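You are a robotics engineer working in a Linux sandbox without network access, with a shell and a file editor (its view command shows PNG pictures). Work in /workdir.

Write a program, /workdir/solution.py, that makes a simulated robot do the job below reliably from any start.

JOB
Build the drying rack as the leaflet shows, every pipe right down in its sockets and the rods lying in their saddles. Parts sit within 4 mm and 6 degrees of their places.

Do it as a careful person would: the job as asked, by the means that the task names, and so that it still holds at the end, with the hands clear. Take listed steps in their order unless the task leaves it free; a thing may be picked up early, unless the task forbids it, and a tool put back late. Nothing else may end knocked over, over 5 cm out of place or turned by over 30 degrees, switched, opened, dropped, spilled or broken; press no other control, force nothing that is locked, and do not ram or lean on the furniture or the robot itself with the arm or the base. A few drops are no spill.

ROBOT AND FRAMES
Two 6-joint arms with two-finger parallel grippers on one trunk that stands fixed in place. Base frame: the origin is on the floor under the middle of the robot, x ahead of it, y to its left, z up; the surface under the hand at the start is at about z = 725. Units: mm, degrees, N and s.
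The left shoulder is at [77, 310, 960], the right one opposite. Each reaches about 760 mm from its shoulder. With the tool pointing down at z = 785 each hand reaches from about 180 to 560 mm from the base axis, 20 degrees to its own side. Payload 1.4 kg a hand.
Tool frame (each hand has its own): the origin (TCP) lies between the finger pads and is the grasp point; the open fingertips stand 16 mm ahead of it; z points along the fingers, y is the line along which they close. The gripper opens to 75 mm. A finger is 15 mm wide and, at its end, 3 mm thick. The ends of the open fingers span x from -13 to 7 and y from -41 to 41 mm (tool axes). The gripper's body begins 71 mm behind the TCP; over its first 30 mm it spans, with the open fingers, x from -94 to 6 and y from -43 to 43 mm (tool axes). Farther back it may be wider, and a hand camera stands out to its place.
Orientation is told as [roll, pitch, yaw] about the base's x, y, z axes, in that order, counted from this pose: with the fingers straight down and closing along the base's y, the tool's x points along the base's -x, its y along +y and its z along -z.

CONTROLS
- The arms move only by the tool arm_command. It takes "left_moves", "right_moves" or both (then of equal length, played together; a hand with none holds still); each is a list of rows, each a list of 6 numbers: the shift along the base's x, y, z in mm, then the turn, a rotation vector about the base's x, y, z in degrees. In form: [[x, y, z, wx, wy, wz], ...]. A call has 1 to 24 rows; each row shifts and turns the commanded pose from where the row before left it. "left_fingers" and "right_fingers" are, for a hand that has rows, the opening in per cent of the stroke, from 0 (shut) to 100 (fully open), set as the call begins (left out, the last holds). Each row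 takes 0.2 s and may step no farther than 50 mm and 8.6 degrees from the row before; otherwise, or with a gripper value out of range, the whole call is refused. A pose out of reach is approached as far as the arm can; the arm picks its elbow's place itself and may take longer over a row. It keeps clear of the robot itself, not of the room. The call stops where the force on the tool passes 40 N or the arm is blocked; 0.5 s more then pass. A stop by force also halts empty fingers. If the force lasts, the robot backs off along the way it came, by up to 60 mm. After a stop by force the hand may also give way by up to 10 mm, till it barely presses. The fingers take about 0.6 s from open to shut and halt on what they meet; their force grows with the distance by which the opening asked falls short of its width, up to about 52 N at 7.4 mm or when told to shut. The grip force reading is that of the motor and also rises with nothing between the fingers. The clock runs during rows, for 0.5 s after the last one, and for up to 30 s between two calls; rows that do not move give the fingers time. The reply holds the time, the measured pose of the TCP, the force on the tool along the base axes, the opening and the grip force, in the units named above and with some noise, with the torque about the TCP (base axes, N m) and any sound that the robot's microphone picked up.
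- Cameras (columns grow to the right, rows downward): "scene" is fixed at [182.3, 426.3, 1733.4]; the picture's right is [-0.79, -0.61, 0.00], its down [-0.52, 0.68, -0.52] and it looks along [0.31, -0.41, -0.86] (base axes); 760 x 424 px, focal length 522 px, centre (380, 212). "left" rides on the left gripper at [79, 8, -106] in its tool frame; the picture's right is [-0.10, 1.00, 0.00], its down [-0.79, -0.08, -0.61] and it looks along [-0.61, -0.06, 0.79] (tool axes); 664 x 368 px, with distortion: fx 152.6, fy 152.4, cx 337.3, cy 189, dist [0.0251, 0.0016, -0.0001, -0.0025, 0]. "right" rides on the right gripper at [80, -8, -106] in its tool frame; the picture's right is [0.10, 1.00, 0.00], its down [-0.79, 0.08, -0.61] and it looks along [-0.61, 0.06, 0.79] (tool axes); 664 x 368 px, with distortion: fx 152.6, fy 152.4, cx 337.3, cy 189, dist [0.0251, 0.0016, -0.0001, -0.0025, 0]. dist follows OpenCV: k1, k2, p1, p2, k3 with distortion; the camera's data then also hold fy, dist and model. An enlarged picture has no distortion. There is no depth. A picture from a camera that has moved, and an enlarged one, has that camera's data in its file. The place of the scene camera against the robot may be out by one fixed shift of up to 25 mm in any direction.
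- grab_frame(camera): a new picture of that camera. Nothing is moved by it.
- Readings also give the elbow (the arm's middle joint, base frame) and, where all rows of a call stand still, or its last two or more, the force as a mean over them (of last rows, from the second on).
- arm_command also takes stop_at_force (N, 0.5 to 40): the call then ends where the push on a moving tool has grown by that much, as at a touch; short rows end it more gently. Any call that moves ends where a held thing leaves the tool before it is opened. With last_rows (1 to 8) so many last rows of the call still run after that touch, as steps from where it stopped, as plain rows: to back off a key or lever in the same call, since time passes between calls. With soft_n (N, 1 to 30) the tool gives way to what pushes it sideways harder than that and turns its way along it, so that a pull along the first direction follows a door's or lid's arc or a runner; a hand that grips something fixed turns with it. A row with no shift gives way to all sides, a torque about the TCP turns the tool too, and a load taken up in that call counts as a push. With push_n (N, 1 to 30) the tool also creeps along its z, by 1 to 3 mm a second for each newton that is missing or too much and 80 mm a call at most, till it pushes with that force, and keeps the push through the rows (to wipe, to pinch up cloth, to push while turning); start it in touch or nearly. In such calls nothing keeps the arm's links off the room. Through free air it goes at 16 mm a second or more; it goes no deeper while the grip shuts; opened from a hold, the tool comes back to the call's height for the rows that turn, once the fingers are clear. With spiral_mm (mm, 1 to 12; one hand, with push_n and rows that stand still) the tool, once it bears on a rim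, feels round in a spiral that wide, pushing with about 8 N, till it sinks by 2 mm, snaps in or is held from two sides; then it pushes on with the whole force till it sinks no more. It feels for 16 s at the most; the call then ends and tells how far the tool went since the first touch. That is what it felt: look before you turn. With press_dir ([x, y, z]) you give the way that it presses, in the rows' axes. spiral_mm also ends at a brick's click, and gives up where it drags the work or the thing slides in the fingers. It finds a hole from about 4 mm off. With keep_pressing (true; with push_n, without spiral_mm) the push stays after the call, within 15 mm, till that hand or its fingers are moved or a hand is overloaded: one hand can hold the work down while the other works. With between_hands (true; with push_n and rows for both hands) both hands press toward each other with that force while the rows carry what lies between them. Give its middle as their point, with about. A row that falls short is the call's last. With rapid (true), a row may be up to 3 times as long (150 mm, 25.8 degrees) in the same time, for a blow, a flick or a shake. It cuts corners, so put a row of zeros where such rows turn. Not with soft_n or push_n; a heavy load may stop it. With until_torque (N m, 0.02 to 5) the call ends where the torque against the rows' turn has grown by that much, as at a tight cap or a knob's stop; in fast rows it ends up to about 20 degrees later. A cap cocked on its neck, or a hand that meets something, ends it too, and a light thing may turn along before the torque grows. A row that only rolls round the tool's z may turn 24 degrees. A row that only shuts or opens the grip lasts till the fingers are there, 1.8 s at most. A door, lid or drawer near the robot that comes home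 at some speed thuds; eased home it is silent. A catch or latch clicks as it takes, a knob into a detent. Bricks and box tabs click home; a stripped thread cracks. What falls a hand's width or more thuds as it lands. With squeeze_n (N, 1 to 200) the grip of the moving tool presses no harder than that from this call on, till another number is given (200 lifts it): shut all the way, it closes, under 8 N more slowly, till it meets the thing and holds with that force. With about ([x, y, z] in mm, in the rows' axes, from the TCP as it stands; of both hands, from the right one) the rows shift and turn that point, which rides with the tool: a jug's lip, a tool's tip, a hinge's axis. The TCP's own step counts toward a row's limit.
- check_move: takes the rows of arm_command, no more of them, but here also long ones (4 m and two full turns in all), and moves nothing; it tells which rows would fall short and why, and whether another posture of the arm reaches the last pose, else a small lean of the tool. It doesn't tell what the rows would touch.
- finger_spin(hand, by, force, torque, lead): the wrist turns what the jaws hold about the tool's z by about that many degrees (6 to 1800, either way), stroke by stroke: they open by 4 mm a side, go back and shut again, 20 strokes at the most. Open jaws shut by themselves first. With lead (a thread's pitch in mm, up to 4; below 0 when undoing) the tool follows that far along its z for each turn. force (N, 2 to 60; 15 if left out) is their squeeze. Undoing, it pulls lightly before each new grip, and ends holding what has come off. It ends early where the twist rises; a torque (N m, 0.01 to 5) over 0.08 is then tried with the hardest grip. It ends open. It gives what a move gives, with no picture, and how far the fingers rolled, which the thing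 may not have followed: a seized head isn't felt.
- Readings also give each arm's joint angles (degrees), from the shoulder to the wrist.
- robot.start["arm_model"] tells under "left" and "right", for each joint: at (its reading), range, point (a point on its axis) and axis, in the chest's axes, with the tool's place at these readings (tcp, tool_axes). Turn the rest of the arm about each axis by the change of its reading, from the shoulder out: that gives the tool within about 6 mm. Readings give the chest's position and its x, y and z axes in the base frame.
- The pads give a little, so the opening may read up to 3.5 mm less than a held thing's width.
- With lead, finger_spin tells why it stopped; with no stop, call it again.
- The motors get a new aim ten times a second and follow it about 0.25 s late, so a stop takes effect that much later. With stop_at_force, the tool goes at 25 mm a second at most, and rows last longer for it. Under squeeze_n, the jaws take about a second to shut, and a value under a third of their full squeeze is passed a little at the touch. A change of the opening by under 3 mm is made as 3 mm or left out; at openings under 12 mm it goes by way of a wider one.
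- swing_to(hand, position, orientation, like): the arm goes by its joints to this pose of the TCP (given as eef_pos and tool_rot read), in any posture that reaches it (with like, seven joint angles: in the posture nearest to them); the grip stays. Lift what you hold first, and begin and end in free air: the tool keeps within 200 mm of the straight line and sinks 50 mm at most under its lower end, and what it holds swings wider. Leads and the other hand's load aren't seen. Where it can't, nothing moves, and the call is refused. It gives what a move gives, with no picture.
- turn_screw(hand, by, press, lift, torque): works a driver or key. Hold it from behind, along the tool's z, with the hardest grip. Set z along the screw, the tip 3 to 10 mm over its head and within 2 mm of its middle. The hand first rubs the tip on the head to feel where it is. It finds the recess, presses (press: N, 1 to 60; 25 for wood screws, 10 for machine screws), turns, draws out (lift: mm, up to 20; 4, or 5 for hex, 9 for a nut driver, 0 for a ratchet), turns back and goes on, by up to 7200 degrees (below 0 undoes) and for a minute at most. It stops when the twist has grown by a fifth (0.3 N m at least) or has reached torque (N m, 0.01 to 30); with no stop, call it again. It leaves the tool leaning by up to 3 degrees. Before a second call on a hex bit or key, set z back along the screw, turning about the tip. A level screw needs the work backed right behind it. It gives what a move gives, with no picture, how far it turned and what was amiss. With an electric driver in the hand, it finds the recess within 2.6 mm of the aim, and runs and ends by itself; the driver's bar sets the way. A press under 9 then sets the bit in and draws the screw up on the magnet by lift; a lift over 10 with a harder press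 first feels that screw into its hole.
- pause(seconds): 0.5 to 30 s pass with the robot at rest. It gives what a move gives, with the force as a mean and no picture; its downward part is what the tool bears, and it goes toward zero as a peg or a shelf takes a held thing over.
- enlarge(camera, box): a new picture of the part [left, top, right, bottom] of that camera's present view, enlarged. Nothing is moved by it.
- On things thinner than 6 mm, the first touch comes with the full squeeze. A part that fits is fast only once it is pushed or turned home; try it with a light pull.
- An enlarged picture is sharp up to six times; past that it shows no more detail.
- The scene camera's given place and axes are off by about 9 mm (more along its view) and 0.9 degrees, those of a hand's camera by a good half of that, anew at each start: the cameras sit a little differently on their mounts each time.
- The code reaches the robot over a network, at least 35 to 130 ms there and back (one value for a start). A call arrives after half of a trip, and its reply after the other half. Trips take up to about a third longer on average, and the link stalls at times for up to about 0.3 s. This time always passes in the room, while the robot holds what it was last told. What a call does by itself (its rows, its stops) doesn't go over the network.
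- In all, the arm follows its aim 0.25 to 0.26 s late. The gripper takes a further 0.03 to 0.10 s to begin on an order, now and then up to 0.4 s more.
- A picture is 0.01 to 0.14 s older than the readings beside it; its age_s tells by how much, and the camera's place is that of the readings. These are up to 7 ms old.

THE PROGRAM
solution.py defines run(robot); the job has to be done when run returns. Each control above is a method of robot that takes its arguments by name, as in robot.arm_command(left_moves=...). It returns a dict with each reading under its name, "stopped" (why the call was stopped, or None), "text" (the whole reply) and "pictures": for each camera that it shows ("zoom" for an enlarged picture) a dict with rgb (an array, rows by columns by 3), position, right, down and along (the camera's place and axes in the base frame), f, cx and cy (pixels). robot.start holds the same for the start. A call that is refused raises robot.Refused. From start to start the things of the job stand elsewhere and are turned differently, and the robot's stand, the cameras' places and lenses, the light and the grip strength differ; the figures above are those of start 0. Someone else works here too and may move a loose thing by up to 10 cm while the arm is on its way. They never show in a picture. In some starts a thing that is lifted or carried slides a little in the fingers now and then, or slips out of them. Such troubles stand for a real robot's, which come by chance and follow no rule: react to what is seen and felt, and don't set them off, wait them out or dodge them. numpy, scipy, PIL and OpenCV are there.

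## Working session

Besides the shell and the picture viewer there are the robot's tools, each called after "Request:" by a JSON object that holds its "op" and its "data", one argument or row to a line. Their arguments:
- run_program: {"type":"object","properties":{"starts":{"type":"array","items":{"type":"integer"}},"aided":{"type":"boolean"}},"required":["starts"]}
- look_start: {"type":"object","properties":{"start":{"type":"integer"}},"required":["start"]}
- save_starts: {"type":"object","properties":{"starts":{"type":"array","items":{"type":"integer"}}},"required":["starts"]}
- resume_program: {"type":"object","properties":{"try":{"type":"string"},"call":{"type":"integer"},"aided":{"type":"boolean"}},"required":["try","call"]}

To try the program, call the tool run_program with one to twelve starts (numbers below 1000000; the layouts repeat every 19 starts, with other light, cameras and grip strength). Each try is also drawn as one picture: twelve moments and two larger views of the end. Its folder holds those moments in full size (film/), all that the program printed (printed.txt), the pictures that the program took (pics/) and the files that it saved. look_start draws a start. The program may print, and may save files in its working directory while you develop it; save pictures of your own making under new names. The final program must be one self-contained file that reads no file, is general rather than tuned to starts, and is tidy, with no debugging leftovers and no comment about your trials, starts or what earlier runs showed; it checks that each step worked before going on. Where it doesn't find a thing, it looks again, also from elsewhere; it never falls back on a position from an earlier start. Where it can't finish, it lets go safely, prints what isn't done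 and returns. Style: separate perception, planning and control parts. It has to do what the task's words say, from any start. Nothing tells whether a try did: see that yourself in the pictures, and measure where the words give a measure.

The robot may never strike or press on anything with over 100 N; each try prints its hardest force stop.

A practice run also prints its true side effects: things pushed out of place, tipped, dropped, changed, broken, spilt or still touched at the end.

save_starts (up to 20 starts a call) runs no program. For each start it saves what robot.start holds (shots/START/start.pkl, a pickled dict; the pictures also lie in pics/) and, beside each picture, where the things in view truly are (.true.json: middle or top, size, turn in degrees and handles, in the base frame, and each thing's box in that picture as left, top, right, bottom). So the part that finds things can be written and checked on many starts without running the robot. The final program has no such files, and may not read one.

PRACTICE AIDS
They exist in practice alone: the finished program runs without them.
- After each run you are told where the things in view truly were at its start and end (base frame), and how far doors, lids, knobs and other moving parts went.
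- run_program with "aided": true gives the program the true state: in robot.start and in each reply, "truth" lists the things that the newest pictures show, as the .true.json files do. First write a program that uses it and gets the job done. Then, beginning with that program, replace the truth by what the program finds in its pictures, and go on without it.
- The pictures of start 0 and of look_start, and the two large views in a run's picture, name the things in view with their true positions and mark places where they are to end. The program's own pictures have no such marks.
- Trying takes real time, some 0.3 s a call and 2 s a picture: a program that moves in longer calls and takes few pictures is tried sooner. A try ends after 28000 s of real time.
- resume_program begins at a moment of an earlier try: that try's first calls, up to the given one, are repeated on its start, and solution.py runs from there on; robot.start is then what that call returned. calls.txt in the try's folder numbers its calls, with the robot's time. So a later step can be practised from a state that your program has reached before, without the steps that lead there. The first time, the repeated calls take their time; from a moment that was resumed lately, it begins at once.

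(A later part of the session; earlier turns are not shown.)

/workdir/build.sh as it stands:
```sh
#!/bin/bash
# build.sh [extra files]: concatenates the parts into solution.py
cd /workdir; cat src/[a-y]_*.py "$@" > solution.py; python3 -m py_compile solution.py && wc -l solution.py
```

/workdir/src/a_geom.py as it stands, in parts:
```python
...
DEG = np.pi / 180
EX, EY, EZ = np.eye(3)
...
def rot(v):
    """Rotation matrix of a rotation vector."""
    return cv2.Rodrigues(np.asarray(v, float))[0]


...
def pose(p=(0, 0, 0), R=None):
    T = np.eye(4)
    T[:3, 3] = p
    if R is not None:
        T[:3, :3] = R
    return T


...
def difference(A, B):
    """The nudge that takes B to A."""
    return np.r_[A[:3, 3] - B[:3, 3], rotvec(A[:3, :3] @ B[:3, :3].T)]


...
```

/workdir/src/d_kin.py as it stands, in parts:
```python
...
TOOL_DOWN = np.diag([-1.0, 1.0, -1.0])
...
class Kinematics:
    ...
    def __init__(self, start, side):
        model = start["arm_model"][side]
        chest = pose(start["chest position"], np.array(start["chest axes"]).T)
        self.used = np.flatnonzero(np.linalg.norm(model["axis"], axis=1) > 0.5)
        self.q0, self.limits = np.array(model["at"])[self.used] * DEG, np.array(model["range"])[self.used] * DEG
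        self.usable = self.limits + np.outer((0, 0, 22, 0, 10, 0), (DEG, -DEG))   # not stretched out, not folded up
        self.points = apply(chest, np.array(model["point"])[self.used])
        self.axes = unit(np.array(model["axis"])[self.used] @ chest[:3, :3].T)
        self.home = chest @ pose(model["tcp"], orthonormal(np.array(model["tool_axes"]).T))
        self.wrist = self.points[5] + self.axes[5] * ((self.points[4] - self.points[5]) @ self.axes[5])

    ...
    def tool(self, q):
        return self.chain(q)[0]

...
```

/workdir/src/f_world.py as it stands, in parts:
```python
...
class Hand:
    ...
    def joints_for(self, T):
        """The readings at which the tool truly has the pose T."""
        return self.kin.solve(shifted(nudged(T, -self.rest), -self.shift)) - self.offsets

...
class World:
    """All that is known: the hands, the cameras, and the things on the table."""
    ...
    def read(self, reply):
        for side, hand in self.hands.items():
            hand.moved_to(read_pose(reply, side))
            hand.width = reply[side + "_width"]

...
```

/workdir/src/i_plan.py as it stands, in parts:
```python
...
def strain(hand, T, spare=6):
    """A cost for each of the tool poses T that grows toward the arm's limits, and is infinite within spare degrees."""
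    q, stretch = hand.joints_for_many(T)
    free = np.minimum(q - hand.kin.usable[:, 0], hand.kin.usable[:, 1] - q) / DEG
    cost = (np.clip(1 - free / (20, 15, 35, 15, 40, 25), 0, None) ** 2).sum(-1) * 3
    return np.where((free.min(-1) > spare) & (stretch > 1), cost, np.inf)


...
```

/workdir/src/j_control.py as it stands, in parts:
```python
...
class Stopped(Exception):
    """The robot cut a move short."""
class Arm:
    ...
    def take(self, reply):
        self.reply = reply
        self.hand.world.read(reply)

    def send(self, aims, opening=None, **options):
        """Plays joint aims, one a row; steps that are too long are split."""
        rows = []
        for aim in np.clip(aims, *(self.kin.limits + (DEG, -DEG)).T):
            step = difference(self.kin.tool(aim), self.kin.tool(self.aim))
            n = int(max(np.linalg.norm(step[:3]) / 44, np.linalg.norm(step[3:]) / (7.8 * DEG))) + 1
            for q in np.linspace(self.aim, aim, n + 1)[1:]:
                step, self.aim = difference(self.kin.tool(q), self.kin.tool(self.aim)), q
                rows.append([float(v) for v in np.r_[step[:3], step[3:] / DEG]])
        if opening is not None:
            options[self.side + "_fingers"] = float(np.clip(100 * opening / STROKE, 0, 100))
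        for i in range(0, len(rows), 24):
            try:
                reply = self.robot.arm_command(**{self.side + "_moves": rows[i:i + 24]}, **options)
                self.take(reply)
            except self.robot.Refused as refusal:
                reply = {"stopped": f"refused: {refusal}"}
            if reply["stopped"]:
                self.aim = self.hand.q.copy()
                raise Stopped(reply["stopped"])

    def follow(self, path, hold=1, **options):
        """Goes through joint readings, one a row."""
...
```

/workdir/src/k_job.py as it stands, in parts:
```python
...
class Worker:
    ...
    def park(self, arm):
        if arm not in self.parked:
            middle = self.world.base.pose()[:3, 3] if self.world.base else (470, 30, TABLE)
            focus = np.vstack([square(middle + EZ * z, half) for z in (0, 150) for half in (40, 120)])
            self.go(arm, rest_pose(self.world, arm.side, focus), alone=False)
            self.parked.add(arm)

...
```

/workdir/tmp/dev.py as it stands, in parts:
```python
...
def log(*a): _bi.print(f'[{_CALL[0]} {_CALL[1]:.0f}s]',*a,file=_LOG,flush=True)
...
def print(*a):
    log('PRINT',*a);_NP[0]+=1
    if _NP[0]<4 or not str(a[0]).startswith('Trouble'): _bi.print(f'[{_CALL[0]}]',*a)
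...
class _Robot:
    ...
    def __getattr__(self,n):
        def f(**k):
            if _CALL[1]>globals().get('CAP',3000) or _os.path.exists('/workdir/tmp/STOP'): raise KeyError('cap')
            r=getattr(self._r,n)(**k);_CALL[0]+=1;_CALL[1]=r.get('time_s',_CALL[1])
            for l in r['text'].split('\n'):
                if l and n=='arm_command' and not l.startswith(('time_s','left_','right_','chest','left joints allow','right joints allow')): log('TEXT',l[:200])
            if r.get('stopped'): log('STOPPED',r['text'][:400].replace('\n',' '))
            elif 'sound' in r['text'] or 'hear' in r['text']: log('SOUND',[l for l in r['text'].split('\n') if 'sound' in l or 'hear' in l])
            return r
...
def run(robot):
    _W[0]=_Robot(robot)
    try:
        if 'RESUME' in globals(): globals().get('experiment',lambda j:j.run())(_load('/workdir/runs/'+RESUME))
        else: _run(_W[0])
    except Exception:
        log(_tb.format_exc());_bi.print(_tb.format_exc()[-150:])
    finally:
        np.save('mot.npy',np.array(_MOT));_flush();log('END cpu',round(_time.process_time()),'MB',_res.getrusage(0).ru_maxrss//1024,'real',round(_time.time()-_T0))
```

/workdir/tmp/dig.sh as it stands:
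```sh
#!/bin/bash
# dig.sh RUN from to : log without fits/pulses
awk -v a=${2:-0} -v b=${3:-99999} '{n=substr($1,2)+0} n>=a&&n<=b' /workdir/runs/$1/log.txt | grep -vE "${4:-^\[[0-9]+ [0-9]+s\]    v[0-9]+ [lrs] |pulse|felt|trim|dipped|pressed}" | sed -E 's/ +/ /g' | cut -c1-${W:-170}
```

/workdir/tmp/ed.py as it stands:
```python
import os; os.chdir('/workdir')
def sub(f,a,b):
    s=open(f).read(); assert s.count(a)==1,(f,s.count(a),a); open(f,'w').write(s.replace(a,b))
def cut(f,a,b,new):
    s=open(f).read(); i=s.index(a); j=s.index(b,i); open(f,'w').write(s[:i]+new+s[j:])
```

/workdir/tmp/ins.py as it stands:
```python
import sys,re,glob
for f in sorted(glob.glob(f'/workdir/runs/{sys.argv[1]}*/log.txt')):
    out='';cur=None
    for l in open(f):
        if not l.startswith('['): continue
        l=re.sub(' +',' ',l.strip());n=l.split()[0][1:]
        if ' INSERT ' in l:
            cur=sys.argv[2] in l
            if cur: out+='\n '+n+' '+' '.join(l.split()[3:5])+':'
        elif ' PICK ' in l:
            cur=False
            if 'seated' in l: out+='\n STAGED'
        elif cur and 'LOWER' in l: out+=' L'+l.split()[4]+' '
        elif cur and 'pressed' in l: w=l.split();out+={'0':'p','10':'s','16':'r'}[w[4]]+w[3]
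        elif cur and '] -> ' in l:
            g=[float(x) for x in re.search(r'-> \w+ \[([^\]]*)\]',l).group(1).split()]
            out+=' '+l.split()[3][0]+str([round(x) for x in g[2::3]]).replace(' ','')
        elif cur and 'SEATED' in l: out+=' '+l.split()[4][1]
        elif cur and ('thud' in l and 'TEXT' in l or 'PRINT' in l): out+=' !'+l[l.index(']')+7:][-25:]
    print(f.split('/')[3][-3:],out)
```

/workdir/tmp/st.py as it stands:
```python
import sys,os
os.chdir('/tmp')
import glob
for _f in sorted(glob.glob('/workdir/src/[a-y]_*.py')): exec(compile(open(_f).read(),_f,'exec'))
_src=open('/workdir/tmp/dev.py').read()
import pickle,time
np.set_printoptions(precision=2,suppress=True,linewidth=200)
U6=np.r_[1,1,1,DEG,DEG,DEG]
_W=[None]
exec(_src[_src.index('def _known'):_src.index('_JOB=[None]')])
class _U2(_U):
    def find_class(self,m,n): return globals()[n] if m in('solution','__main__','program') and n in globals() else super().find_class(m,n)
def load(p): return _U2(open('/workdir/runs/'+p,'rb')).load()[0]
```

```bash
cd /workdir && python3 - <<'EOF'
exec(open('/workdir/tmp/st.py').read())
job=load('021_start196/s433.pkl');w=job.world
for s,h in w.hands.items(): print(s,(h.kin.limits/DEG).T,h.kin.points)
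EOF
W=260 tmp/dig.sh 021_start204 300 345 | head -40; grep -a -B3 -A3 "body" runs/021_start204/log.txt | cut -c1-400 | head -20; cat tmp/truth.py
```

```text
left [[-148.  -88.    2.  -88.    2. -118.]
 [ 173.  118.  175.   88.  178.  118.]] [[  60.16  299.99  919.1 ]
 [  72.36  315.89  960.  ]
 [ 131.98  393.67 1205.1 ]
 [ 284.92  593.34 1186.6 ]
 [ 309.33  625.34 1113.  ]
 [ 285.32  594.44 1077.3 ]]
right [[-148.  -88.    2.  -88.    2. -118.]
 [ 173.  118.  175.   88.  178.  118.]] [[  60.04 -300.01  919.1 ]
 [  78.94 -306.52  960.  ]
 [ 192.83 -346.14 1194.9 ]
 [ 430.81 -428.79 1182.7 ]
 [ 468.31 -441.79 1108.8 ]
 [ 431.01 -428.99 1073.4 ]]
[303 550s] TEXT right hand out of reach, approached as far as the arm can: row 2 (row 2: the arm would meet the robot's body; short by 5.0 mm and 0.0 degrees)
[305 551s] TEXT right hand out of reach, approached as far as the arm can: row 1 (row 1: the arm would meet the robot's body; short by 18.0 mm and 3.0 degrees)
[307 554s] TEXT right hand out of reach, approached as far as the arm can: row 1 (row 1: the arm can't take that pose from this posture; short by 10.0 mm and 1.0 degrees)
[308 555s] TEXT right hand out of reach, approached as far as the arm can: row 1 (row 1: the arm can't take that pose from this posture; short by 19.0 mm and 1.0 degrees)
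[311 560s] FORGET short pipe#18 [284.4 247.6 780.3]
[311 560s] PRINT Trouble: a short pipe is not where it should be.
[311 560s] RECOVER Lost('a short pipe is not where it should be') File "solution.py", line 2062, in fetch self.worker.pick(self.arms[move.side], move.part, move.grip) ~~~~~~~~~~~~~~~~^^^^^^^^^^^^^^^^^^^^^^^^^^^^^^^^^^^^^^^^^^^^ File "solution.py", line 2193, i
[313 563s] SURVEY (array([284.4, 247.6, 725. ]),)
[319 582s] v89 NEW short pipe#18 s0.68 w0.52 [292.2 228.4 779.5]
[321 588s] SURVEYED [('base', 30, 375, 30, 725), ('rod#8', 10, 363, -9, 885), ('rod#9', 5, 359, -275, 749), ('rod#10', 9, 386, 68, 885), ('tee rail#12', 10, 259, 64, 863), ('rod#11', 5, 360, -235, 749), ('block', 4, 369, 282, 725), ('long pipe#14', 9, 238, -13
[321 588s] PICK right short pipe#18 [292.1 228.3 779.5] lean 30 grip [-3. 0. 1.] 
[328 612s] TEXT right hand out of reach, approached as far as the arm can: row 2 (row 2: the arm would meet the robot's body; short by 6.0 mm and 0.0 degrees)
[330 613s] TEXT right hand out of reach, approached as far as the arm can: row 4 (row 4: the arm would meet the robot's body; short by 7.0 mm and 0.0 degrees)
[336 622s] FORGET short pipe#18 [319.5 169.6 791.3]
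[336 622s] PRINT Trouble: a short pipe is not where it should be.
[336 622s] RECOVER Lost('a short pipe is not where it should be') File "solution.py", line 2062, in fetch self.worker.pick(self.arms[move.side], move.part, move.grip) ~~~~~~~~~~~~~~~~^^^^^^^^^^^^^^^^^^^^^^^^^^^^^^^^^^^^^^^^^^^^ File "solution.py", line 2193, i
[338 625s] SURVEY (array([319.5, 169.6, 725. ]),)
[340 629s] TEXT right hand out of reach, approached as far as the arm can: row 2 (row 2: joint 4 at its end (1 is at the shoulder); short by 17.0 mm and 1.0 degrees)
[345 644s] v94 NEW short pipe#18 s0.91 w0.86 [291.2 229.5 779.4]
[301 548s]   felt [0.4  2.19 1.7  1.32 0.86 0.71]
[302 548s]    v86 r f469 short pipe#18 s0.52 w0.24 n172 sh1.00 z4.2 d[-1.5  4.7  3.7  0.7  0.  -0.1]
[302 548s]    v86 r f469 short pipe#18? s0.63 w0.48 n172 sh1.00 z4.0 d[-1.   5.1  5.6  0.6  0.2 -0.1]
[303 550s] TEXT right hand out of reach, approached as far as the arm can: row 2 (row 2: the arm would meet the robot's body; short by 5.0 mm and 0.0 degrees)
[304 550s]    v87 r f444 short pipe#18 s0.67 w0.56 n179 sh1.00 z4.7 d[ 2.1 -1.5  1.   0.1 -0.1 -0. ]
[304 550s]    v87 r f444 short pipe#18? s0.70 w0.53 n160 sh0.90 z1.4 d[ 2.1 -1.5  0.9  0.1  0.  -0.1]
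[305 551s] TEXT right hand out of reach, approached as far as the arm can: row 1 (row 1: the arm would meet the robot's body; short by 18.0 mm and 3.0 degrees)
[306 553s]       pulse [ 0.    1.    0.88 -1.    0.    0.63] [  0.23   1.12 -11.88   6.7    0.43   1.79] [293.  253.4 863.4] [-0.2, -1.6, -0.4]
[307 554s] TEXT right hand out of reach, approached as far as the arm can: row 1 (row 1: the arm can't take that pose from this posture; short by 10.0 mm and 1.0 degrees)
[307 554s]       pulse [-0.29  1.    1.    0.11 -0.38 -0.43] [ -0.1    5.57 -15.75   7.67  -0.01   0.06] [297.1 261.5 887.7] [-0.8, -0.3, -0.9]
--
[321 588s] PICK right short pipe#18 [292.1 228.3 779.5] lean 30 grip [-3.  0.  1.] 
[326 610s]   felt [0.36 1.72 1.05 0.66 0.66 0.58]
[327 610s]    v91 r f454 short pipe#18 s0.66 w0.52 n167 sh1.00 z3.5 d[-2.1  4.3  3.9  0.5  0.1 -0.1]
[328 612s] TEXT right hand out of reach, approached as far as the arm can: row 2 (row 2: the arm would meet the robot's body; short by 6.0 mm and 0.0 degrees)
[329 612s]    v92 r f447 short pipe#18 s0.62 w0.48 n171 sh1.00 z4.4 d[ 1.9 -0.9  0.1  0.1  0.  -0. ]
[329 612s]    v92 r f447 short pipe#18? s0.64 w0.53 n171 sh1.00 z0.4 d[ 2.4 -0.5 -0.1  0.   0.  -0.1]
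[330 613s] TEXT right hand out of reach, approached as far as the arm can: row 4 (row 4: the arm would meet the robot's body; short by 7.0 mm and 0.0 degrees)
[331 615s]       pulse [ 0.    1.    0.   -1.   -1.    0.75] [ 0.26 -0.29 -3.97  5.25  0.71  1.5 ] [288.2 220.6 836.9] [0.4, -0.7, -1.2]
[332 616s]       pulse [ 0.    1.    0.   -1.   -0.93  0.18] [ 0.03  0.04 -2.49  5.47  0.96  0.9 ] [286.2 209.1 845.4] [-0.5, -0.2, -1.3]
def truth_things(start):
    """(kind, pose) from the true lists"""
    out=[];base=None
    for t in start:
        c=np.array(t['centre']);yaw=t['yaw']*DEG
        if t['name']=='drying rack base': base=flat_pose(c[0],c[1],TABLE,yaw)
        elif 'pipe' in t['name']: out.append((LONG if 'long' in t['name'] else SHORT,pose((c[0],c[1],TABLE+12+t['size'][2]/2))))
        elif 'rail' in t['name']: out.append((TEE if 'tee' in t['name'] else ELBOW,flat_pose(c[0],c[1],TABLE+22,yaw+np.pi/2)@LEVEL))
        elif 'rod' in t['name']: out.append((ROD,flat_pose(c[0],c[1],748,yaw)@LEVEL))
    return base,out
def load_truth(n):
    import json
    seen={}
    for cam in ('scene','left','right'):
        for t in json.load(open(f'/workdir/shots/{n}/pics/000_{cam}.true.json'))['things']: seen[(t['name'],tuple(t['centre']))]=t
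    return list(seen.values())
def fill_world(w,truth,err=1.0):
    base,parts=truth_things(truth)
    w.base=w.new(BASE,base,spread((err,err,0),(0,0,err)));w.base.seen_from={1,2}
    rods=[T for k,T in parts if k is ROD]
    if len(rods)==3: parts.append((ROD,shifted(rods[2],rods[2][:3,3]-rods[1][:3,3])))
    for kind,T in parts:
        b=w.new(kind.shape,T,spread((err,err,.3),(.2,.2,0 if kind in(LONG,SHORT) else err)),kind=kind);b.holder=kind.rests[0].holder;b.seen_from={1,2}
    P=np.array([T[:3,3] for k,T in parts if k in(LONG,SHORT)]);L=np.mean([T[:3,3] for k,T in parts if k is LONG],0)-P.mean(0)
    w.block=w.new(BLOCK,flat_pose(*P.mean(0)[:2],TABLE,np.arctan2(L[1],L[0])),spread((err,err,0),(0,0,err)))
```

```bash
cd /workdir && grep -a "out of reach" runs/021_start*/log.txt | cut -c14-16,25-200 | sed 's/hand out of reach, approached as far as the arm can//' | head -20
cat > tmp/probe.py <<'EOF'


def run(robot):
    w=Worker(robot)
    for a in w.arms.values(): w.park(a)
    rng=np.random.default_rng(0);out=[]
    for side in ('right','left'):
        arm=w.arms[side];hand=arm.hand;n=0
        while n<260:
            sgn=1 if side=='right' else -1
            R=rot(EZ*sgn*rng.uniform(20,100)*DEG)@rot(-EY*rng.uniform(0,60)*DEG)@TOOL_DOWN@rot(EZ*rng.uniform(-100,100)*DEG)
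            T=pose((rng.uniform(180,420),sgn*rng.uniform(-150,330),rng.uniform(740,1050)),R)
            if not np.isfinite(strain(hand,T,2)): continue
            q=hand.joints_for(T)
            if sgn*q[0]<45*DEG: continue
            n+=1
            d=difference(hand.kin.tool(q),hand.kin.tool(arm.aim))
            r=robot.check_move(**{side+'_moves':[[float(v) for v in np.r_[d[:3],d[3:]/DEG]]]})
            out.append((side,q,T,r['text']))
    import pickle;pickle.dump(out,open('probe.pkl','wb'))
EOF
./build.sh tmp/probe.py
```

```text
t20t:[303 550s] TEXT right : row 2 (row 2: the arm would meet the robot's body; short by 5.0 mm and 0.0 degrees)
t20t:[305 551s] TEXT right : row 1 (row 1: the arm would meet the robot's body; short by 18.0 mm and 3.0 degrees)
t20t:[307 554s] TEXT right : row 1 (row 1: the arm can't take that pose from this posture; short by 10.0 mm and 1.0 degrees)
t20t:[308 555s] TEXT right : row 1 (row 1: the arm can't take that pose from this posture; short by 19.0 mm and 1.0 degrees)
t20t:[328 612s] TEXT right : row 2 (row 2: the arm would meet the robot's body; short by 6.0 mm and 0.0 degrees)
t20t:[330 613s] TEXT right : row 4 (row 4: the arm would meet the robot's body; short by 7.0 mm and 0.0 degrees)
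t20t:[340 629s] TEXT right : row 2 (row 2: joint 4 at its end (1 is at the shoulder); short by 17.0 mm and 1.0 degrees)
t20t:[354 676s] TEXT right : row 3 (row 3: the arm would meet the robot's body; short by 9.0 mm and 1.0 degrees)
t20t:[356 677s] TEXT right : row 1 (row 1: the arm would meet the robot's body; short by 6.0 mm and 1.0 degrees)
t20t:[357 678s] TEXT right : row 5 (row 5: the arm would meet the robot's body; short by 4.0 mm and 0.0 degrees)
t20t:[358 680s] TEXT right : row 3 (row 3: the arm would meet the robot's body; short by 21.0 mm and 2.0 degrees)
t20t:[359 681s] TEXT right : row 2 (row 2: the arm would meet the robot's body; short by 29.0 mm and 3.0 degrees)
t20t:[360 682s] TEXT right : row 2 (row 2: the arm would meet the robot's body; short by 39.0 mm and 3.0 degrees)
t20t:[361 682s] TEXT right : row 1 (row 1: the arm would meet the robot's body; short by 7.0 mm and 1.0 degrees)
2195 solution.py
```

Request:
{"op": "run_program", "data": {
  "starts": [9]
}}

```text
start 9: the simulator could not run this start; take another
```

```bash
cd /workdir; ls -la runs | tail -3; ls runs/022* 2>/dev/null
```

```text
drwxr-xr-x  4 agent agent  4096 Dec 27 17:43 021_start206
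drwxr-xr-x  4 agent agent  4096 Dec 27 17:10 021_start207
drwxr-xr-x  4 agent agent  4096 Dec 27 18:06 022_start9
pics
printed.txt
solution.py
```

```bash
cd /workdir; cat runs/022_start9/printed.txt | head; ls runs/022_start9/pics | head -3; ps aux --sort=-%cpu | head -4 | cut -c1-150
timeout 60 python3 - <<'EOF'
exec(open('/workdir/tmp/st.py').read())
st=pickle.load(open('/workdir/shots/9/start.pkl','rb'));w=World(st)
for s,h in w.hands.items(): print(s,h.q/DEG,h.joints_for(pose((300,0,800),TOOL_DOWN))/DEG)
EOF
```

```text
000_left.json
000_left.png
000_right.json
USER       PID %CPU %MEM    VSZ   RSS TTY      STAT START   TIME COMMAND
root         1  0.3  0.3  68292 14184 ?        S<Ll Dec27   3:00 /process_api --firecracker-init --addr 0.0.0.0:2024 --max-ws-buffer-size 32768 --bloc
root      9017  0.1  0.0      0     0 ?        I    01:52   0:00 [kdamond.0]
left [-45.34   3.95  97.78  77.64  90.5  -44.53] [46.57 40.44 91.86 47.71 90.   46.58]
right [-23.79  24.75  81.23  73.16  90.51 -23.  ] [46.62 40.52 91.74 47.75 90.   46.6 ]
```

```bash
cd /workdir; grep -a "END cpu" runs/021_start*/log.txt | cut -c6-; ls -la --time-style=full-iso runs/021_start*/pics/000_left.json runs/021_start*/log.txt | awk '{print substr($7,1,8),$9}' | sort | cut -c1-45 | tr '\n' ' '
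timeout 100 python3 - <<'EOF'
import numpy as np,glob
M=np.vstack([np.load(f)[:,:14] for f in glob.glob('/workdir/runs/02[01]_start*/mot.npy')])
q=np.degrees(M[:,8:14])
for lo in range(45,80,4):
    s=(q[:,0]>lo)&(q[:,0]<=lo+4)
    if s.any(): print(lo,s.sum(),'j2 max',q[s,1].max().round(),np.percentile(q[s,1],[50,90]).round())
EOF
```

```text
021_start190/log.txt:[848 1417s] END cpu 187 MB 287 real 2838
021_start191/log.txt:[869 1671s] END cpu 360 MB 292 real 3136
021_start194/log.txt:[241 435s] END cpu 135 MB 284 real 989
021_start196/log.txt:[475 858s] END cpu 156 MB 293 real 1717
021_start197/log.txt:[175 375s] END cpu 108 MB 284 real 881
021_start198/log.txt:[810 2401s] END cpu 1048 MB 293 real 3746
021_start199/log.txt:[938 1836s] END cpu 426 MB 288 real 3479
021_start201/log.txt:[791 1362s] END cpu 141 MB 285 real 2536
021_start203/log.txt:[648 1064s] END cpu 132 MB 289 real 2100
021_start204/log.txt:[686 1238s] END cpu 191 MB 288 real 2254
021_start206/log.txt:[903 1514s] END cpu 166 MB 286 real 2938
021_start207/log.txt:[223 440s] END cpu 152 MB 289 real 989
00:00:00 runs/021_start190/pics/000_left.json 00:00:00 runs/021_start191/pics/000_left.json 00:00:00 runs/021_start194/pics/000_left.json 00:00:00 runs/021_start196/pics/000_left.json 00:00:00 runs/021_start197/pics/000_left.json 00:00:00 runs/021_start198/pics/000_left.json 00:00:00 runs/021_start199/pics/000_left.json 00:00:00 runs/021_start201/pics/000_left.json 00:00:00 runs/021_start203/pics/000_left.json 00:00:00 runs/021_start204/pics/000_left.json 00:00:00 runs/021_start206/pics/000_left.json 00:00:00 runs/021_start207/pics/000_left.json 17:08:47 runs/021_start197/log.txt 17:10:01 runs/021_start194/log.txt 17:10:03 runs/021_start207/log.txt 17:22:44 runs/021_start196/log.txt 17:28:01 runs/021_start203/log.txt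 17:31:40 runs/021_start204/log.txt 17:35:18 runs/021_start201/log.txt 17:41:26 runs/021_start190/log.txt 17:42:29 runs/021_start206/log.txt 17:45:18 runs/021_start191/log.txt 17:51:01 runs/021_start199/log.txt 17:55:57 runs/021_start198/log.txt 45 331 j2 max 68.0 [50. 55.]
49 304 j2 max 75.0 [47. 64.]
53 171 j2 max 65.0 [53. 62.]
57 50 j2 max 62.0 [44. 46.]
61 24 j2 max 63.0 [30. 61.]
65 42 j2 max 25.0 [18. 25.]
69 41 j2 max 72.0 [63. 70.]
77 2 j2 max 43.0 [38. 42.]
```

```bash
cd /workdir; python3 - <<'EOF'
exec(open('/workdir/tmp/ed.py').read())
sub('tmp/dev.py',"def run(robot):\n    _W[0]=_Robot(robot)\n","def run(robot):\n    import threading;_t=threading.Timer(globals().get('REAL',3300)+120,lambda:(log('WATCHDOG'),_os._exit(1)));_t.daemon=True;_t.start()\n    _W[0]=_Robot(robot)\n")
sub('tmp/dev.py',"or _os.path.exists('/workdir/tmp/STOP')","or _time.time()-_T0>globals().get('REAL',3300)")
sub('tmp/dev.py',"        np.save('mot.npy'","        _t.cancel();np.save('mot.npy'")
sub('src/d_kin.py','''   # not stretched out, not folded up
''','''   # not stretched out, not folded up
        self.usable[0, 1] = 68 * DEG                                               # nor across the chest
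''')
sub('src/j_control.py','''                self.take(reply)
            except self.robot.Refused as refusal:
                reply = {"stopped": f"refused: {refusal}"}
            if reply["stopped"]:
                self.aim = self.hand.q.copy()
                raise Stopped(reply["stopped"])
''','''                self.take(reply)
                trouble = reply["stopped"] or "out of reach" in reply["text"] and "a pose was out of reach"
            except self.robot.Refused as refusal:
                trouble = f"a move was refused: {refusal}"
            if trouble:
                self.aim = self.hand.q.copy()
                raise Stopped(trouble)
''')
sub('tmp/st.py',"def load(p): return _U2(open('/workdir/runs/'+p,'rb')).load()[0]","""def load(p):
    job=_U2(open('/workdir/runs/'+p,'rb')).load()[0]
    for h in job.world.hands.values():
        h.kin.usable=h.kin.limits+np.outer((0,0,22,0,10,0),(DEG,-DEG));h.kin.usable[0,1]=68*DEG
    return job
import json
def picture(run,n,world=None):
    f=sorted(glob.glob(f'/workdir/runs/{run}/pics/*zoom*.png'))[n-1];d=json.load(open(f[:-4]+'.json'));d['rgb']=cv2.imread(f)[...,::-1].copy()
    return d""")
EOF
ls runs/021_start190/pics | sed -n 5,12p; cat runs/021_start190/pics/$(ls runs/021_start190/pics | grep json| sed -n 5p) | tr -d ' \n'; echo
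W=130 tmp/dig.sh 021_start190 49 59 'pulse|felt|trim|dipped| base '; W=130 tmp/dig.sh 021_start197 50 59 'pulse|felt|trim|dipped| base ';  W=130 tmp/dig.sh 021_start207 55 64 'pulse|felt|trim|dipped| base '; timeout 100 python3 /tmp/a.py 2>&1 | grep -v "^    " | cut -c1-200
```

```text
000_scene.json
000_scene.png
001_zoom.json
001_zoom.png
002_zoom.json
002_zoom.png
003_zoom.json
003_zoom.png
{"position":[62.6,363.3,1711.2],"right":[-0.653,-0.7574,0.0],"down":[-0.6553,0.565,-0.5013],"along":[0.3797,-0.3274,-0.8652],"f":679.6,"cx":373.1,"cy":169.9,"age_s":0.031}
[50 160s] v25 r f292 rod#18 s0.48 w0.47 n98 sh0.71 z0.5 d[-0.1 0.1 0.2 -0. 0. -0.1]
[50 160s] v25 r f292 rod#18? s0.49 w0.48 n97 sh0.70 z0.1 d[ 0.5 0.4 0. -0. -0. -0.4]
[50 160s] v25 r f292 rod#20 s0.53 w0.48 n104 sh0.74 z0.7 d[-0. -0.4 0.1 0. -0. 0. ]
[50 160s] v25 r f292 rod#20? s0.53 w0.52 n104 sh0.74 z0.1 d[ 0.4 -0.6 0. -0. -0. -0.1]
[50 160s] v25 r f292 rod#21 s0.56 w0.52 n107 sh0.76 z0.5 d[ 0.1 -0.2 -0.1 0. -0. 0. ]
[50 160s] v25 r f292 rod#21? s0.55 w0.53 n107 sh0.76 z0.1 d[ 0.1 -0.3 -0.1 0. -0. 0.1]
[50 160s] v25 r f292 rod#22 s0.73 w0.60 n114 sh0.81 z0.3 d[-0.2 0. -0.1 0. -0. 0. ]
[50 160s] v25 r f292 elbow rail#23 s0.62 w0.54 n128 sh0.92 z0.9 d[-0.6 0.5 0.6 -0.1 0. -0. ]
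[50 160s] v25 NEW elbow rail#24 s0.43 w0.25 [ 555.2 -557.2 747.5]
[52 164s] v26 r f317 rod#18 s0.67 w0.54 n53 sh0.39 z2.4 d[ 0.8 -3.7 -2.5 -0.5 0.1 -0.3]
[52 164s] v26 r f317 rod#20 s0.64 w0.53 n78 sh0.59 z0.3 d[-0.1 -0.2 0.2 -0. 0. -0. ]
[52 164s] v26 r f317 rod#21 s0.53 w0.53 n91 sh0.66 z0.4 d[-0. -0.1 0.3 -0. -0. -0. ]
[52 164s] v26 r f317 rod#21? s0.51 w0.51 n91 sh0.66 z0.1 d[ 0.7 0. 0.1 -0. -0. -0. ]
[52 164s] v26 r f317 rod#22 s0.49 w0.48 n97 sh0.69 z0.4 d[-0. -0.2 0.2 -0. -0. -0. ]
[52 164s] v26 r f317 rod#22? s0.52 w0.51 n98 sh0.70 z0.1 d[ 0.6 -0.3 0.1 -0. -0. -0. ]
[52 164s] v26 r f317 elbow rail#23 s0.68 w0.56 n120 sh0.76 z0.7 d[-0.4 -0. 0.9 0.1 0. 0. ]
[52 164s] v26 r f317 elbow rail#24 s0.54 w0.45 n114 sh1.00 z1.1 d[-0. -0.3 0.9 -0.1 -0.3 0.3]
[52 164s] v26 r f317 elbow rail#24? s0.55 w0.50 n115 sh1.00 z0.6 d[ 0.7 -0.7 0.6 -0. -0.2 0.6]
[52 164s] SURVEYED [('base', 16, 534, -54, 725), ('block', 1, 561, 185, 725), ('long pipe#9', 6, 591, 156, 794), ('long pipe#10', 
[52 164s] PICK right long pipe#9 [590.6 155.8 794.5] lean 60 grip [19.1 -0. 13.8] 
[57 180s] v27 r f276 long pipe#9 s0.66 w0.19 n99 sh0.90 z3.0 d[-4.5 4.2 1.1 0.5 0.4 0.1]
[57 180s] v27 r f276 long pipe#9? s0.68 w0.24 n98 sh0.89 z1.5 d[-3.9 4.8 1. 0.4 0.5 -0.1]
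[59 182s] v28 r f289 long pipe#9 s0.61 w0.00 n107 sh0.89 z3.8 d[ 2.1 -1.7 -0.1 0.1 0.1 -0. ]
[59 182s] v28 r f289 long pipe#9? s0.64 w0.00 n107 sh0.89 z0.7 d[ 2.5 -1.4 -0. 0.1 0.2 -0.1]
[59 182s] FORGET long pipe#9 [589.2 157. 794.7]
[59 182s] PRINT Trouble: a long pipe is not where it should be.
[59 182s] RECOVER Lost('a long pipe is not where it should be') File "solution.py", line 2062, in fetch self.worker.pick(self.arms
[52 112s] v21 l f502 long pipe#10 s0.80 w0.61 n160 sh0.81 z0.7 d[ 0.1 0.3 1.3 0. 0.2 -0. ]
[52 112s] SEATED left [True] [ 0.2 -0.1 1.1 0.2 -0.1]
[52 112s] PICK left long pipe#9 [510.3 317. 794.6] lean 0 grip [-3. 0. 36.5] 
[57 123s] v22 l f580 long pipe#9 s0.69 w0.25 n202 sh1.00 z2.8 d[-3.1 0.2 1.4 0.4 1.1 0. ]
[57 123s] v22 l f580 long pipe#9? s0.69 w0.24 n202 sh1.00 z2.5 d[-3.1 0.1 1.4 0.4 1.1 -0.9]
[59 125s] v23 l f518 long pipe#9 s0.69 w0.14 n186 sh0.91 z1.9 d[-0.5 1.4 -0.4 -0. 0. 0. ]
[59 125s] v23 l f518 long pipe#9? s0.69 w0.13 n186 sh0.91 z0.3 d[-0.4 1.5 -0.2 -0. 0. 0. ]
[59 125s] FORGET long pipe#9 [509.6 316.7 794.6]
[59 125s] PRINT Trouble: a long pipe is not where it should be.
[59 125s] RECOVER Lost('a long pipe is not where it should be') File "solution.py", line 2062, in fetch self.worker.pick(self.arms
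[55 124s] pressed 6 0 [644.7 -31.4 833.9] [0.0, -0.3, 7.7]
[57 126s] v22 l f263 long pipe#10 s0.88 w0.88 n52 sh0.49 z0.5 d[ 0. 0.1 -0.1 -0. -0. -0. ]
[57 126s] -> True [ 0.3 -0.4 -19.3] [0.0, -0.1, 0.5]
[60 129s] v23 l f332 long pipe#10 s0.80 w0.53 n128 sh0.80 z1.1 d[-0.6 0.4 1.2 -0.3 -0.6 -0. ]
[60 129s] SEATED left [True] [ 0.4 -0.1 1. 0.1 0.6]
[60 129s] PICK left long pipe#12 [629.4 331. 794.6] lean 50 grip [-3. 0. 1.] 
[64 139s] v24 l f322 long pipe#12 s0.82 w0.15 n107 sh0.88 z1.2 d[-1.1 0.5 -1.2 0.2 0. 0. ]
[64 139s] v24 l f322 long pipe#12? s0.82 w0.13 n109 sh0.89 z0.4 d[-1.3 0.7 0.2 0.2 -0. -0. ]
[64 139s] FORGET long pipe#12 [629.4 331. 794.6]
[64 139s] PRINT Trouble: a long pipe is not where it should be.
[64 139s] RECOVER Lost('a long pipe is not where it should be') File "solution.py", line 2062, in fetch self.worker.pick(self.arms
196 433 left ['right']
 from [474.05 356.49 834.19] [-9.3  40.58 82.84 51.62 95.95 41.69] to [445.33 128.16 974.33] [ 24.88  37.14  56.21  83.38  80.8  -57.23] [0. 0.]
201 447 None ['left']
204 365 right ['left']
 from [290.13 227.63 850.8 ] [ 70.92  62.9   38.77  51.89 110.78  39.38] to [466.48 -78.26 991.37] [ 35.6   41.36  44.72  86.36 120.94  83.87] [0. 0.]
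204 609 right ['left']
 from [ 348.89 -234.79  792.04] [ 11.48  26.09 117.9   33.45  90.08  13.8 ] to [ 382.39   66.12 1019.49] [41.48 40.7  42.42 76.99 79.42 61.08] [0. 0.]
204 501 left ['right']
 from [273.26 283.63 836.46] [  3.54  24.95 116.25  57.83  89.09   2.56] to [279.17 139.95 973.96] [21.14 15.63 94.42 83.12 74.7  45.57] [0. 0.]
```

```bash
cd /workdir; cd runs; python3 - <<'EOF'
import cv2,numpy as np
ims=[]
for f in ('021_start190/v028.jpg','021_start197/v023.jpg','021_start207/v024.jpg'):
    im=cv2.imread(f);m=(im[...,0]>200)&(im[...,2]>200)&(im[...,1]<120)|((im[...,0]<100)&(im[...,1]>200)&(im[...,2]>200))
    y,x=np.nonzero(m);cx,cy=int(np.median(x)),int(np.median(y));x0=min(max(cx-110,0),im.shape[1]-220);y0=min(max(cy-165,0),im.shape[0]-330)
    ims.append(cv2.resize(im[y0:y0+330,x0:x0+220],None,fx=2,fy=2,interpolation=cv2.INTER_CUBIC))
cv2.imwrite('/tmp/m.png',np.hstack(ims))
EOF
timeout 100 python3 /tmp/a.py 2>&1 | grep "^    " | sed -E 's/across \[(.*)/\1/' | cut -c1-120 | head -16
```

```text
    None up 0.0 0.  0.  0.  0.1 0.3 0.6 0.8 0.9 1.1 1.3 1.4 1.4 1.3 1.3 1.3 1.6 1.6 1.4 1.3 1.3 1.4 1.4 1.4 1.3 1.2 1.3 
    974.3300222660166 up 0.0 0.  0.  0.  0.  0.  0.  0.  0.2 0.2 0.2 0.2 0.2 0.3 0.4 0.5 0.5 0.4 0.5 0.5 0.4 0.3 0.1 0. 
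    1004.3300222660166 up 0.0 0. 0. 0. 0. 0. 0. 0. 0. 0. 0. 0. 0. 0. 0. 0. 0. 0. 0. 0. 0. 0. 0. 0. 0. 0. 0. 0. 0. 0. 0. 
    1034.3300222660166 up 0.0 0. 0. 0. 0. 0. 0. 0. 0. 0. 0. 0. 0. 0. 0. 0. 0. 0. 0. 0. 0. 0. 0. 0. 0. 0. 0. 0. 0. 0. 0. 
    1074.3300222660166 up 0.0 0. 0. 0. 0. 0. 0. 0. 0. 0. 0. 0. 0. 0. 0. 0. 0. 0. 0. 0. 0. 0. 0. 0. 0. 0. 0. 0. 0. 0. 0. 
    1124.3300222660166 up 0.0 0. 0. 0. 0. 0. 0. 0. 0. 0. 0. 0. 0. 0. 0. 0. 0. 0. 0. 0. 0. 0. 0. 0. 0. 0. 0. 0. 0. 0. 0. 
    1174.3300222660166 up 0.0 0. 0. 0. 0. 0. 0. 0. 0. 0. 0. 0. 0. 0. 0. 0. 0. 0. 0. 0. 0. 0. 0. 0. 0. 0. 0. 0. 0. 0. 0. 
    None up 0.0 0.  0.  0.  0.  0.  0.  0.  0.  0.  0.  0.  0.  0.  0.4 0.8 1.3 1.5 1.4 1.  0.5 0.  0.5 1.  1.4 1.2 1.  
    991.3671677904798 up 0.0 0.  0.  0.  0.  0.  0.  0.  0.  0.  0.  0.  0.  0.1 0.5 0.7 0.8 0.7 0.4 0.  0.  0.3 0.6 0.7
    1021.3671677904798 up 0.0 0. 0. 0. 0. 0. 0. 0. 0. 0. 0. 0. 0. 0. 0. 0. 0. 0. 0. 0. 0. 0. 0. 0. 0. 0. 0.]
    1051.36716779048 up 0.0 0. 0. 0. 0. 0. 0. 0. 0. 0. 0. 0. 0. 0. 0. 0. 0. 0. 0. 0. 0. 0. 0. 0. 0. 0. 0.]
    1091.36716779048 up 0.0 0. 0. 0. 0. 0. 0. 0. 0. 0. 0. 0. 0. 0. 0. 0. 0. 0. 0. 0. 0. 0. 0. 0. 0. 0. 0.]
    1141.36716779048 up 0.0 0. 0. 0. 0. 0. 0. 0. 0. 0. 0. 0. 0. 0. 0. 0. 0. 0. 0. 0. 0. 0. 0. 0. 0. 0.]
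    1191.36716779048 up 0.0 0. 0. 0. 0. 0. 0. 0. 0. 0. 0. 0. 0. 0. 0. 0. 0. 0. 0. 0. 0. 0. 0. 0. 0. 0.]
    None up 0.0 0.  0.  0.  0.  0.  0.  0.  0.  0.  0.5 1.  1.4 1.5 1.8 1.9 1.6 1.5 1.2 0.9 1.  1.4 1.5 1.3 0.9 0.8 0.9 
    1019.4882130423366 up 0.0 0.  0.  0.  0.  0.  0.  0.  0.  0.  0.  0.  0.  0.  0.  0.  0.  0.2 0.2 0.1 0.  0.  0.1 0.
```

View /tmp/m.png

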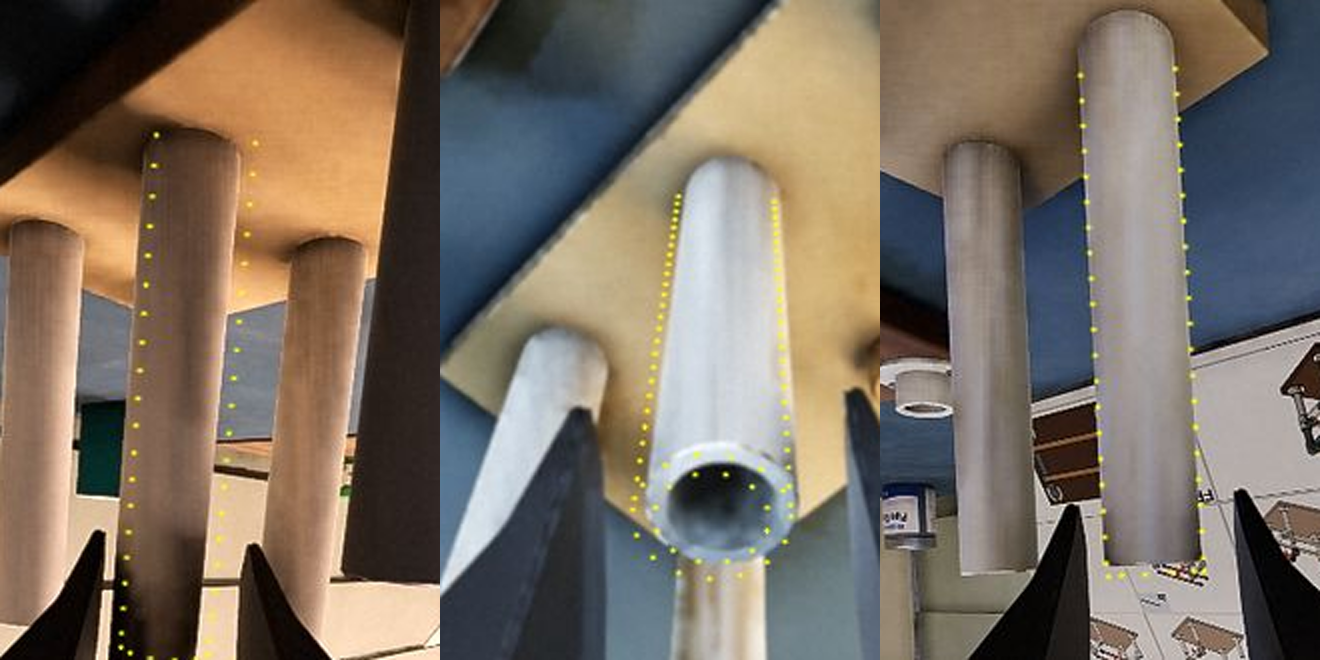

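```bash
cd /workdir; python3 tmp/ins.py 021 rail | cut -c1-210 | grep -v "^ *[0-9]* [a-z]* tee: L[0-9]* p6 T\[-[12][0-9],-[12][0-9]\] T$"; python3 tmp/ins.py 021 rod | cut -c1-200 | grep -v "L[0-9]* p6 T\[-1[0-9],-1[0-9]\] T$"; python3 tmp/ins.py 021 pipe | cut -c1-200 | grep -v "L[0-9]* p6 T\[-[12][0-9]\] T$" | grep -v STAGED
```

```text
190 
191 
 198 left tee: L35 p3p6 T[-19,-19] T
 230 left tee: L16 p3p6 T[-21,-21] T
 472 right elbow: L45 p3s5p6 F[-14,-17] !heard: thud L45 p3 F[-5,-7] L44 p3s5 F[-22,-17] L54 p6 T[-17,-18] F F F F ! rail does not sit right. N
 601 left elbow: L33 p3p6 T[-29,-19] F F F F ! rail does not sit right. N
 638 left elbow: L36 p3p6 T[-28,-19] F N F F ! rail does not sit right. N
 675 left elbow: L30 p6 T[-34,-18] F F F F ! rail does not sit right. N
 716 right elbow: L49 p6 T[-29,-19] F F F F ! rail does not sit right. N
 755 left elbow: L61 p3p6 T[-34,-18] F N F F ! rail does not sit right. N F N F F ! pipe does not sit right. N F F F F ! pipe does not sit right. N
194 
196 
 185 left tee: L20 p3p6 T[-20,-20] T
 STAGED
 231 left tee: L41 p3p6 T[-20,-19] T
197 
198 
 191 left tee: !heard: thud ! is now the measured one. T
 244 left tee: L12 p3p6 T[-21,-19] T ! be brought to its place. N ! be brought to its place. N ! be brought to its place. N ! be brought to its place. N ! be brought to its place. N ! be brought to its place. N
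199 
 239 left tee: L22 p3p6 T[-20,-20] T
 570 right elbow: L31  F[-5,-7] !heard: thud L31 p3p6 T[-34,-17] F N F F ! rail does not sit right. N
 622 left elbow: L35 p3p6 T[-19,-20] T
 659 right elbow: L30 p3s5 F[-30,-20] L29 p3p6 T[-27,-19] F N F F ! rail does not sit right. N N N N N
 737 left elbow: L35 p6 T[-32,-17] F F F F ! rail does not sit right. N
 781 right elbow: ! joint could not be seen. N F N F T F F F F ! pipe does not sit right. N F N F F ! pipe does not sit right. N ! be brought to its place. N ! be brought to its place. N
201 
 241 left tee: L21 p3p6 T[-20,-20] T
 STAGED
 278 right tee: L42 p3p6 T[-17,-16] T
 583 right elbow: L11 p6 T[-20,-19] T
 STAGED
 616 right elbow: L44 p6 T[-21,-20] T
 STAGED
 645 right elbow: L45 p6 T[-20,-21] T
 689 right elbow: L21 p3p6 T[-21,-21] T
203 
 190 left tee: L16 p3 F[-8,-8] L16 p3p6 T[-20,-20] T
 238 left tee: L1 p3p6 T[-19,-20] T
 488 right elbow: L31 p3s5p6 T[-19,-20] T
 STAGED
 522 left elbow: L23 p6 T[-19,-19] T
 558 right elbow: L31 p6 T[-20,-19] T
204 
 212 left tee: L9 p3p6 T[-19,-19] T
 540 right elbow: L31 p3p6 T[-20,-20] T
 577 right elbow: L13 p3p6 T[-18,-17] T
206 
 581 right elbow: L42 p3p6 T[-20,-19] T
 STAGED
 620 left elbow: L51 p3p6 T[-18,-19] T
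 659 right elbow: L42 p3p6 T[-20,-19] T
207 
190 
 350 right rod: L21 p3p6 T[-12,-14] T
191 
 298 right rod: L15 p3p6 T[-13,-15] T
194 
196 
 STAGED
 293 left rod: L21 p6 T[-14,-13] F T
 324 left rod: L24 p3p6 T[-12,-11] T
197 
198 
199 
 316 right rod: L24 p3s5p6s6 F[-6,-8] L25 p3s5p6s6 F[-5,-9] L26 p3p6s6 F[-6,-8] L27 p3s5p6 T[-12,-13] T
201 
 STAGED
 356 right rod: L31 p3p6 T[-12,-14] T
 STAGED
 STAGED
 764 right rod: L32 p6 T[-11,-14] T N ! The rack is built.
203 
 271 right rod: L37 p3p6 T[-12,-14] T
 316 right rod: L30 p3p6 T[-12,-14] T
 STAGED
 591 right rod: L49 p3p6 T[-12,-14] T
 626 right rod: L36 p3p6 T[-11,-15] T N ! The rack is built.
204 
 609 right rod: ! Trouble: no clear way. N
 659 right rod: L16 p6 T[-13,-11] T N ! The rack is built.
206 
 285 right rod: L51 p6 T[-10,-20] T
 STAGED
 704 right rod: L55 p3s5r5p6s6 F[-5,-8] L56 p3s5p6s6 F[-5,-8] L55 p3s5 ! is now the measured one. N
 806 right rod: L55  ! is now the measured one. N
 833 right rod: L73 p3s5 ! is now the measured one. N
 886 left rod: ! Trouble: no clear way. ! Trouble: no clear way. ! Trouble: no clear way. ! Trouble: no clear way. ! Trouble: no clear way. ! Trouble: no clear way. ! Trouble: no clear way. ! Trouble:
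207 
190 
 87 right long: L62 p3s5p6 T[-18] T
 149 left long: L39 p3p6 T[-19] T
 202 left long: L40 p3p6 T[-19] T
 394 right short: L52 p3p6 T[-19] T
 517 left short: L10 p6s6 F[-14] L11 p3p6s6 F[-13] L9 p6s6 F[-13] L9 p6s6 F[-11] L10 p6s6 F[-13] L9 p6s6 F[-11] !short pipe did not go in. N
 655 left short: L10 p3s5p6s6 F[-12] L9 p3s5p6s6 F[-11] L8 p3s5p6s6 F[-12] L9 p3s5p6s6 F[-12] L9 p3s5p6s6 F[-13] L10 p3s5r5p6s6 F[-13] !short pipe did not go in. N
 814 left short: L20 p3p6 T[-17] T
191 
 65 right long: L39 p3p6 T[-18] T
 100 left long: L30 p3p6 T[-18] T
 136 left long: L29 p3p6 T[-18] T
 333 right short: L32 p3p6 T[-19] T
 371 left short: L31 p3p6 T[-20] T
194 
 40 left long: !heard: thud ! is now the measured one.
 134 left long: L20 p6 T[-18] T ! be brought to its place. T ! be brought to its place. T ! be brought to its place. T ! be brought to its place. T ! be brought to its place. T ! be brought to its pla
196 
 61 left long: L50 p3p6 T[-18] T
 95 left long: L50 p3p6 T[-19] T
 125 left long: L30 p3p6 T[-19] T
 359 left short: L51 p3p6 T[-19] T
 396 left short: L51 p3s5p6 T[-20] T
 433 left short: ! Trouble: no clear way. N
 439 left short: L11 p3p6 T[-20] T
197 
 36 left long: L30 p3p6 T[-19] T
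198 
 44 left long: L30 p3p6 T[-19] T
 119 left long: L1 p3p6 T[-18] T
199 
201 
 41 left long: L71 p3 ! is now the measured one.
 60 left long: L71 p3 ! is now the measured one.
 87 left long: L71 p3s5p6 T[-19] T
 122 left long: L41 p3s5p6 T[-19] T
 160 left long: L41 p3p6 T[-19] T
 426 right short: L51 p3p6 T[-20] T
 467 left short: L51 p3p6 T[-20] T
203 
 51 left long: L31 p3p6 T[-19] T
 88 left long: L10 p3s5p6 T[-18] T
 122 left long: L0 p3p6 T[-19] T
 424 left short: L1 p3p6 T[-21] T
204 
 56 left long: L31 p3p6 T[-18] T
 88 left long: L1 p3p6 T[-18] T
 365 right short: ! Trouble: no clear way. N
 501 left short: ! Trouble: no clear way. N T
206 
 43 left long: L51 p3p6 T[-15] T
 82 left long: L31 p3s5p6 T[-18] T
 120 left long: L40 p3p6 T[-19] T
207 
 37 left long: L61 p3s5p6 T[-19] T
 80 left long: L50 p3p6 T[-20] T
 112 left long: L30 p6 T[-19] T ! be brought to its place. T ! be brought to its place. T ! be brought to its place. T ! be brought to its place. T ! be brought to its place. T ! be brought to its pla
```

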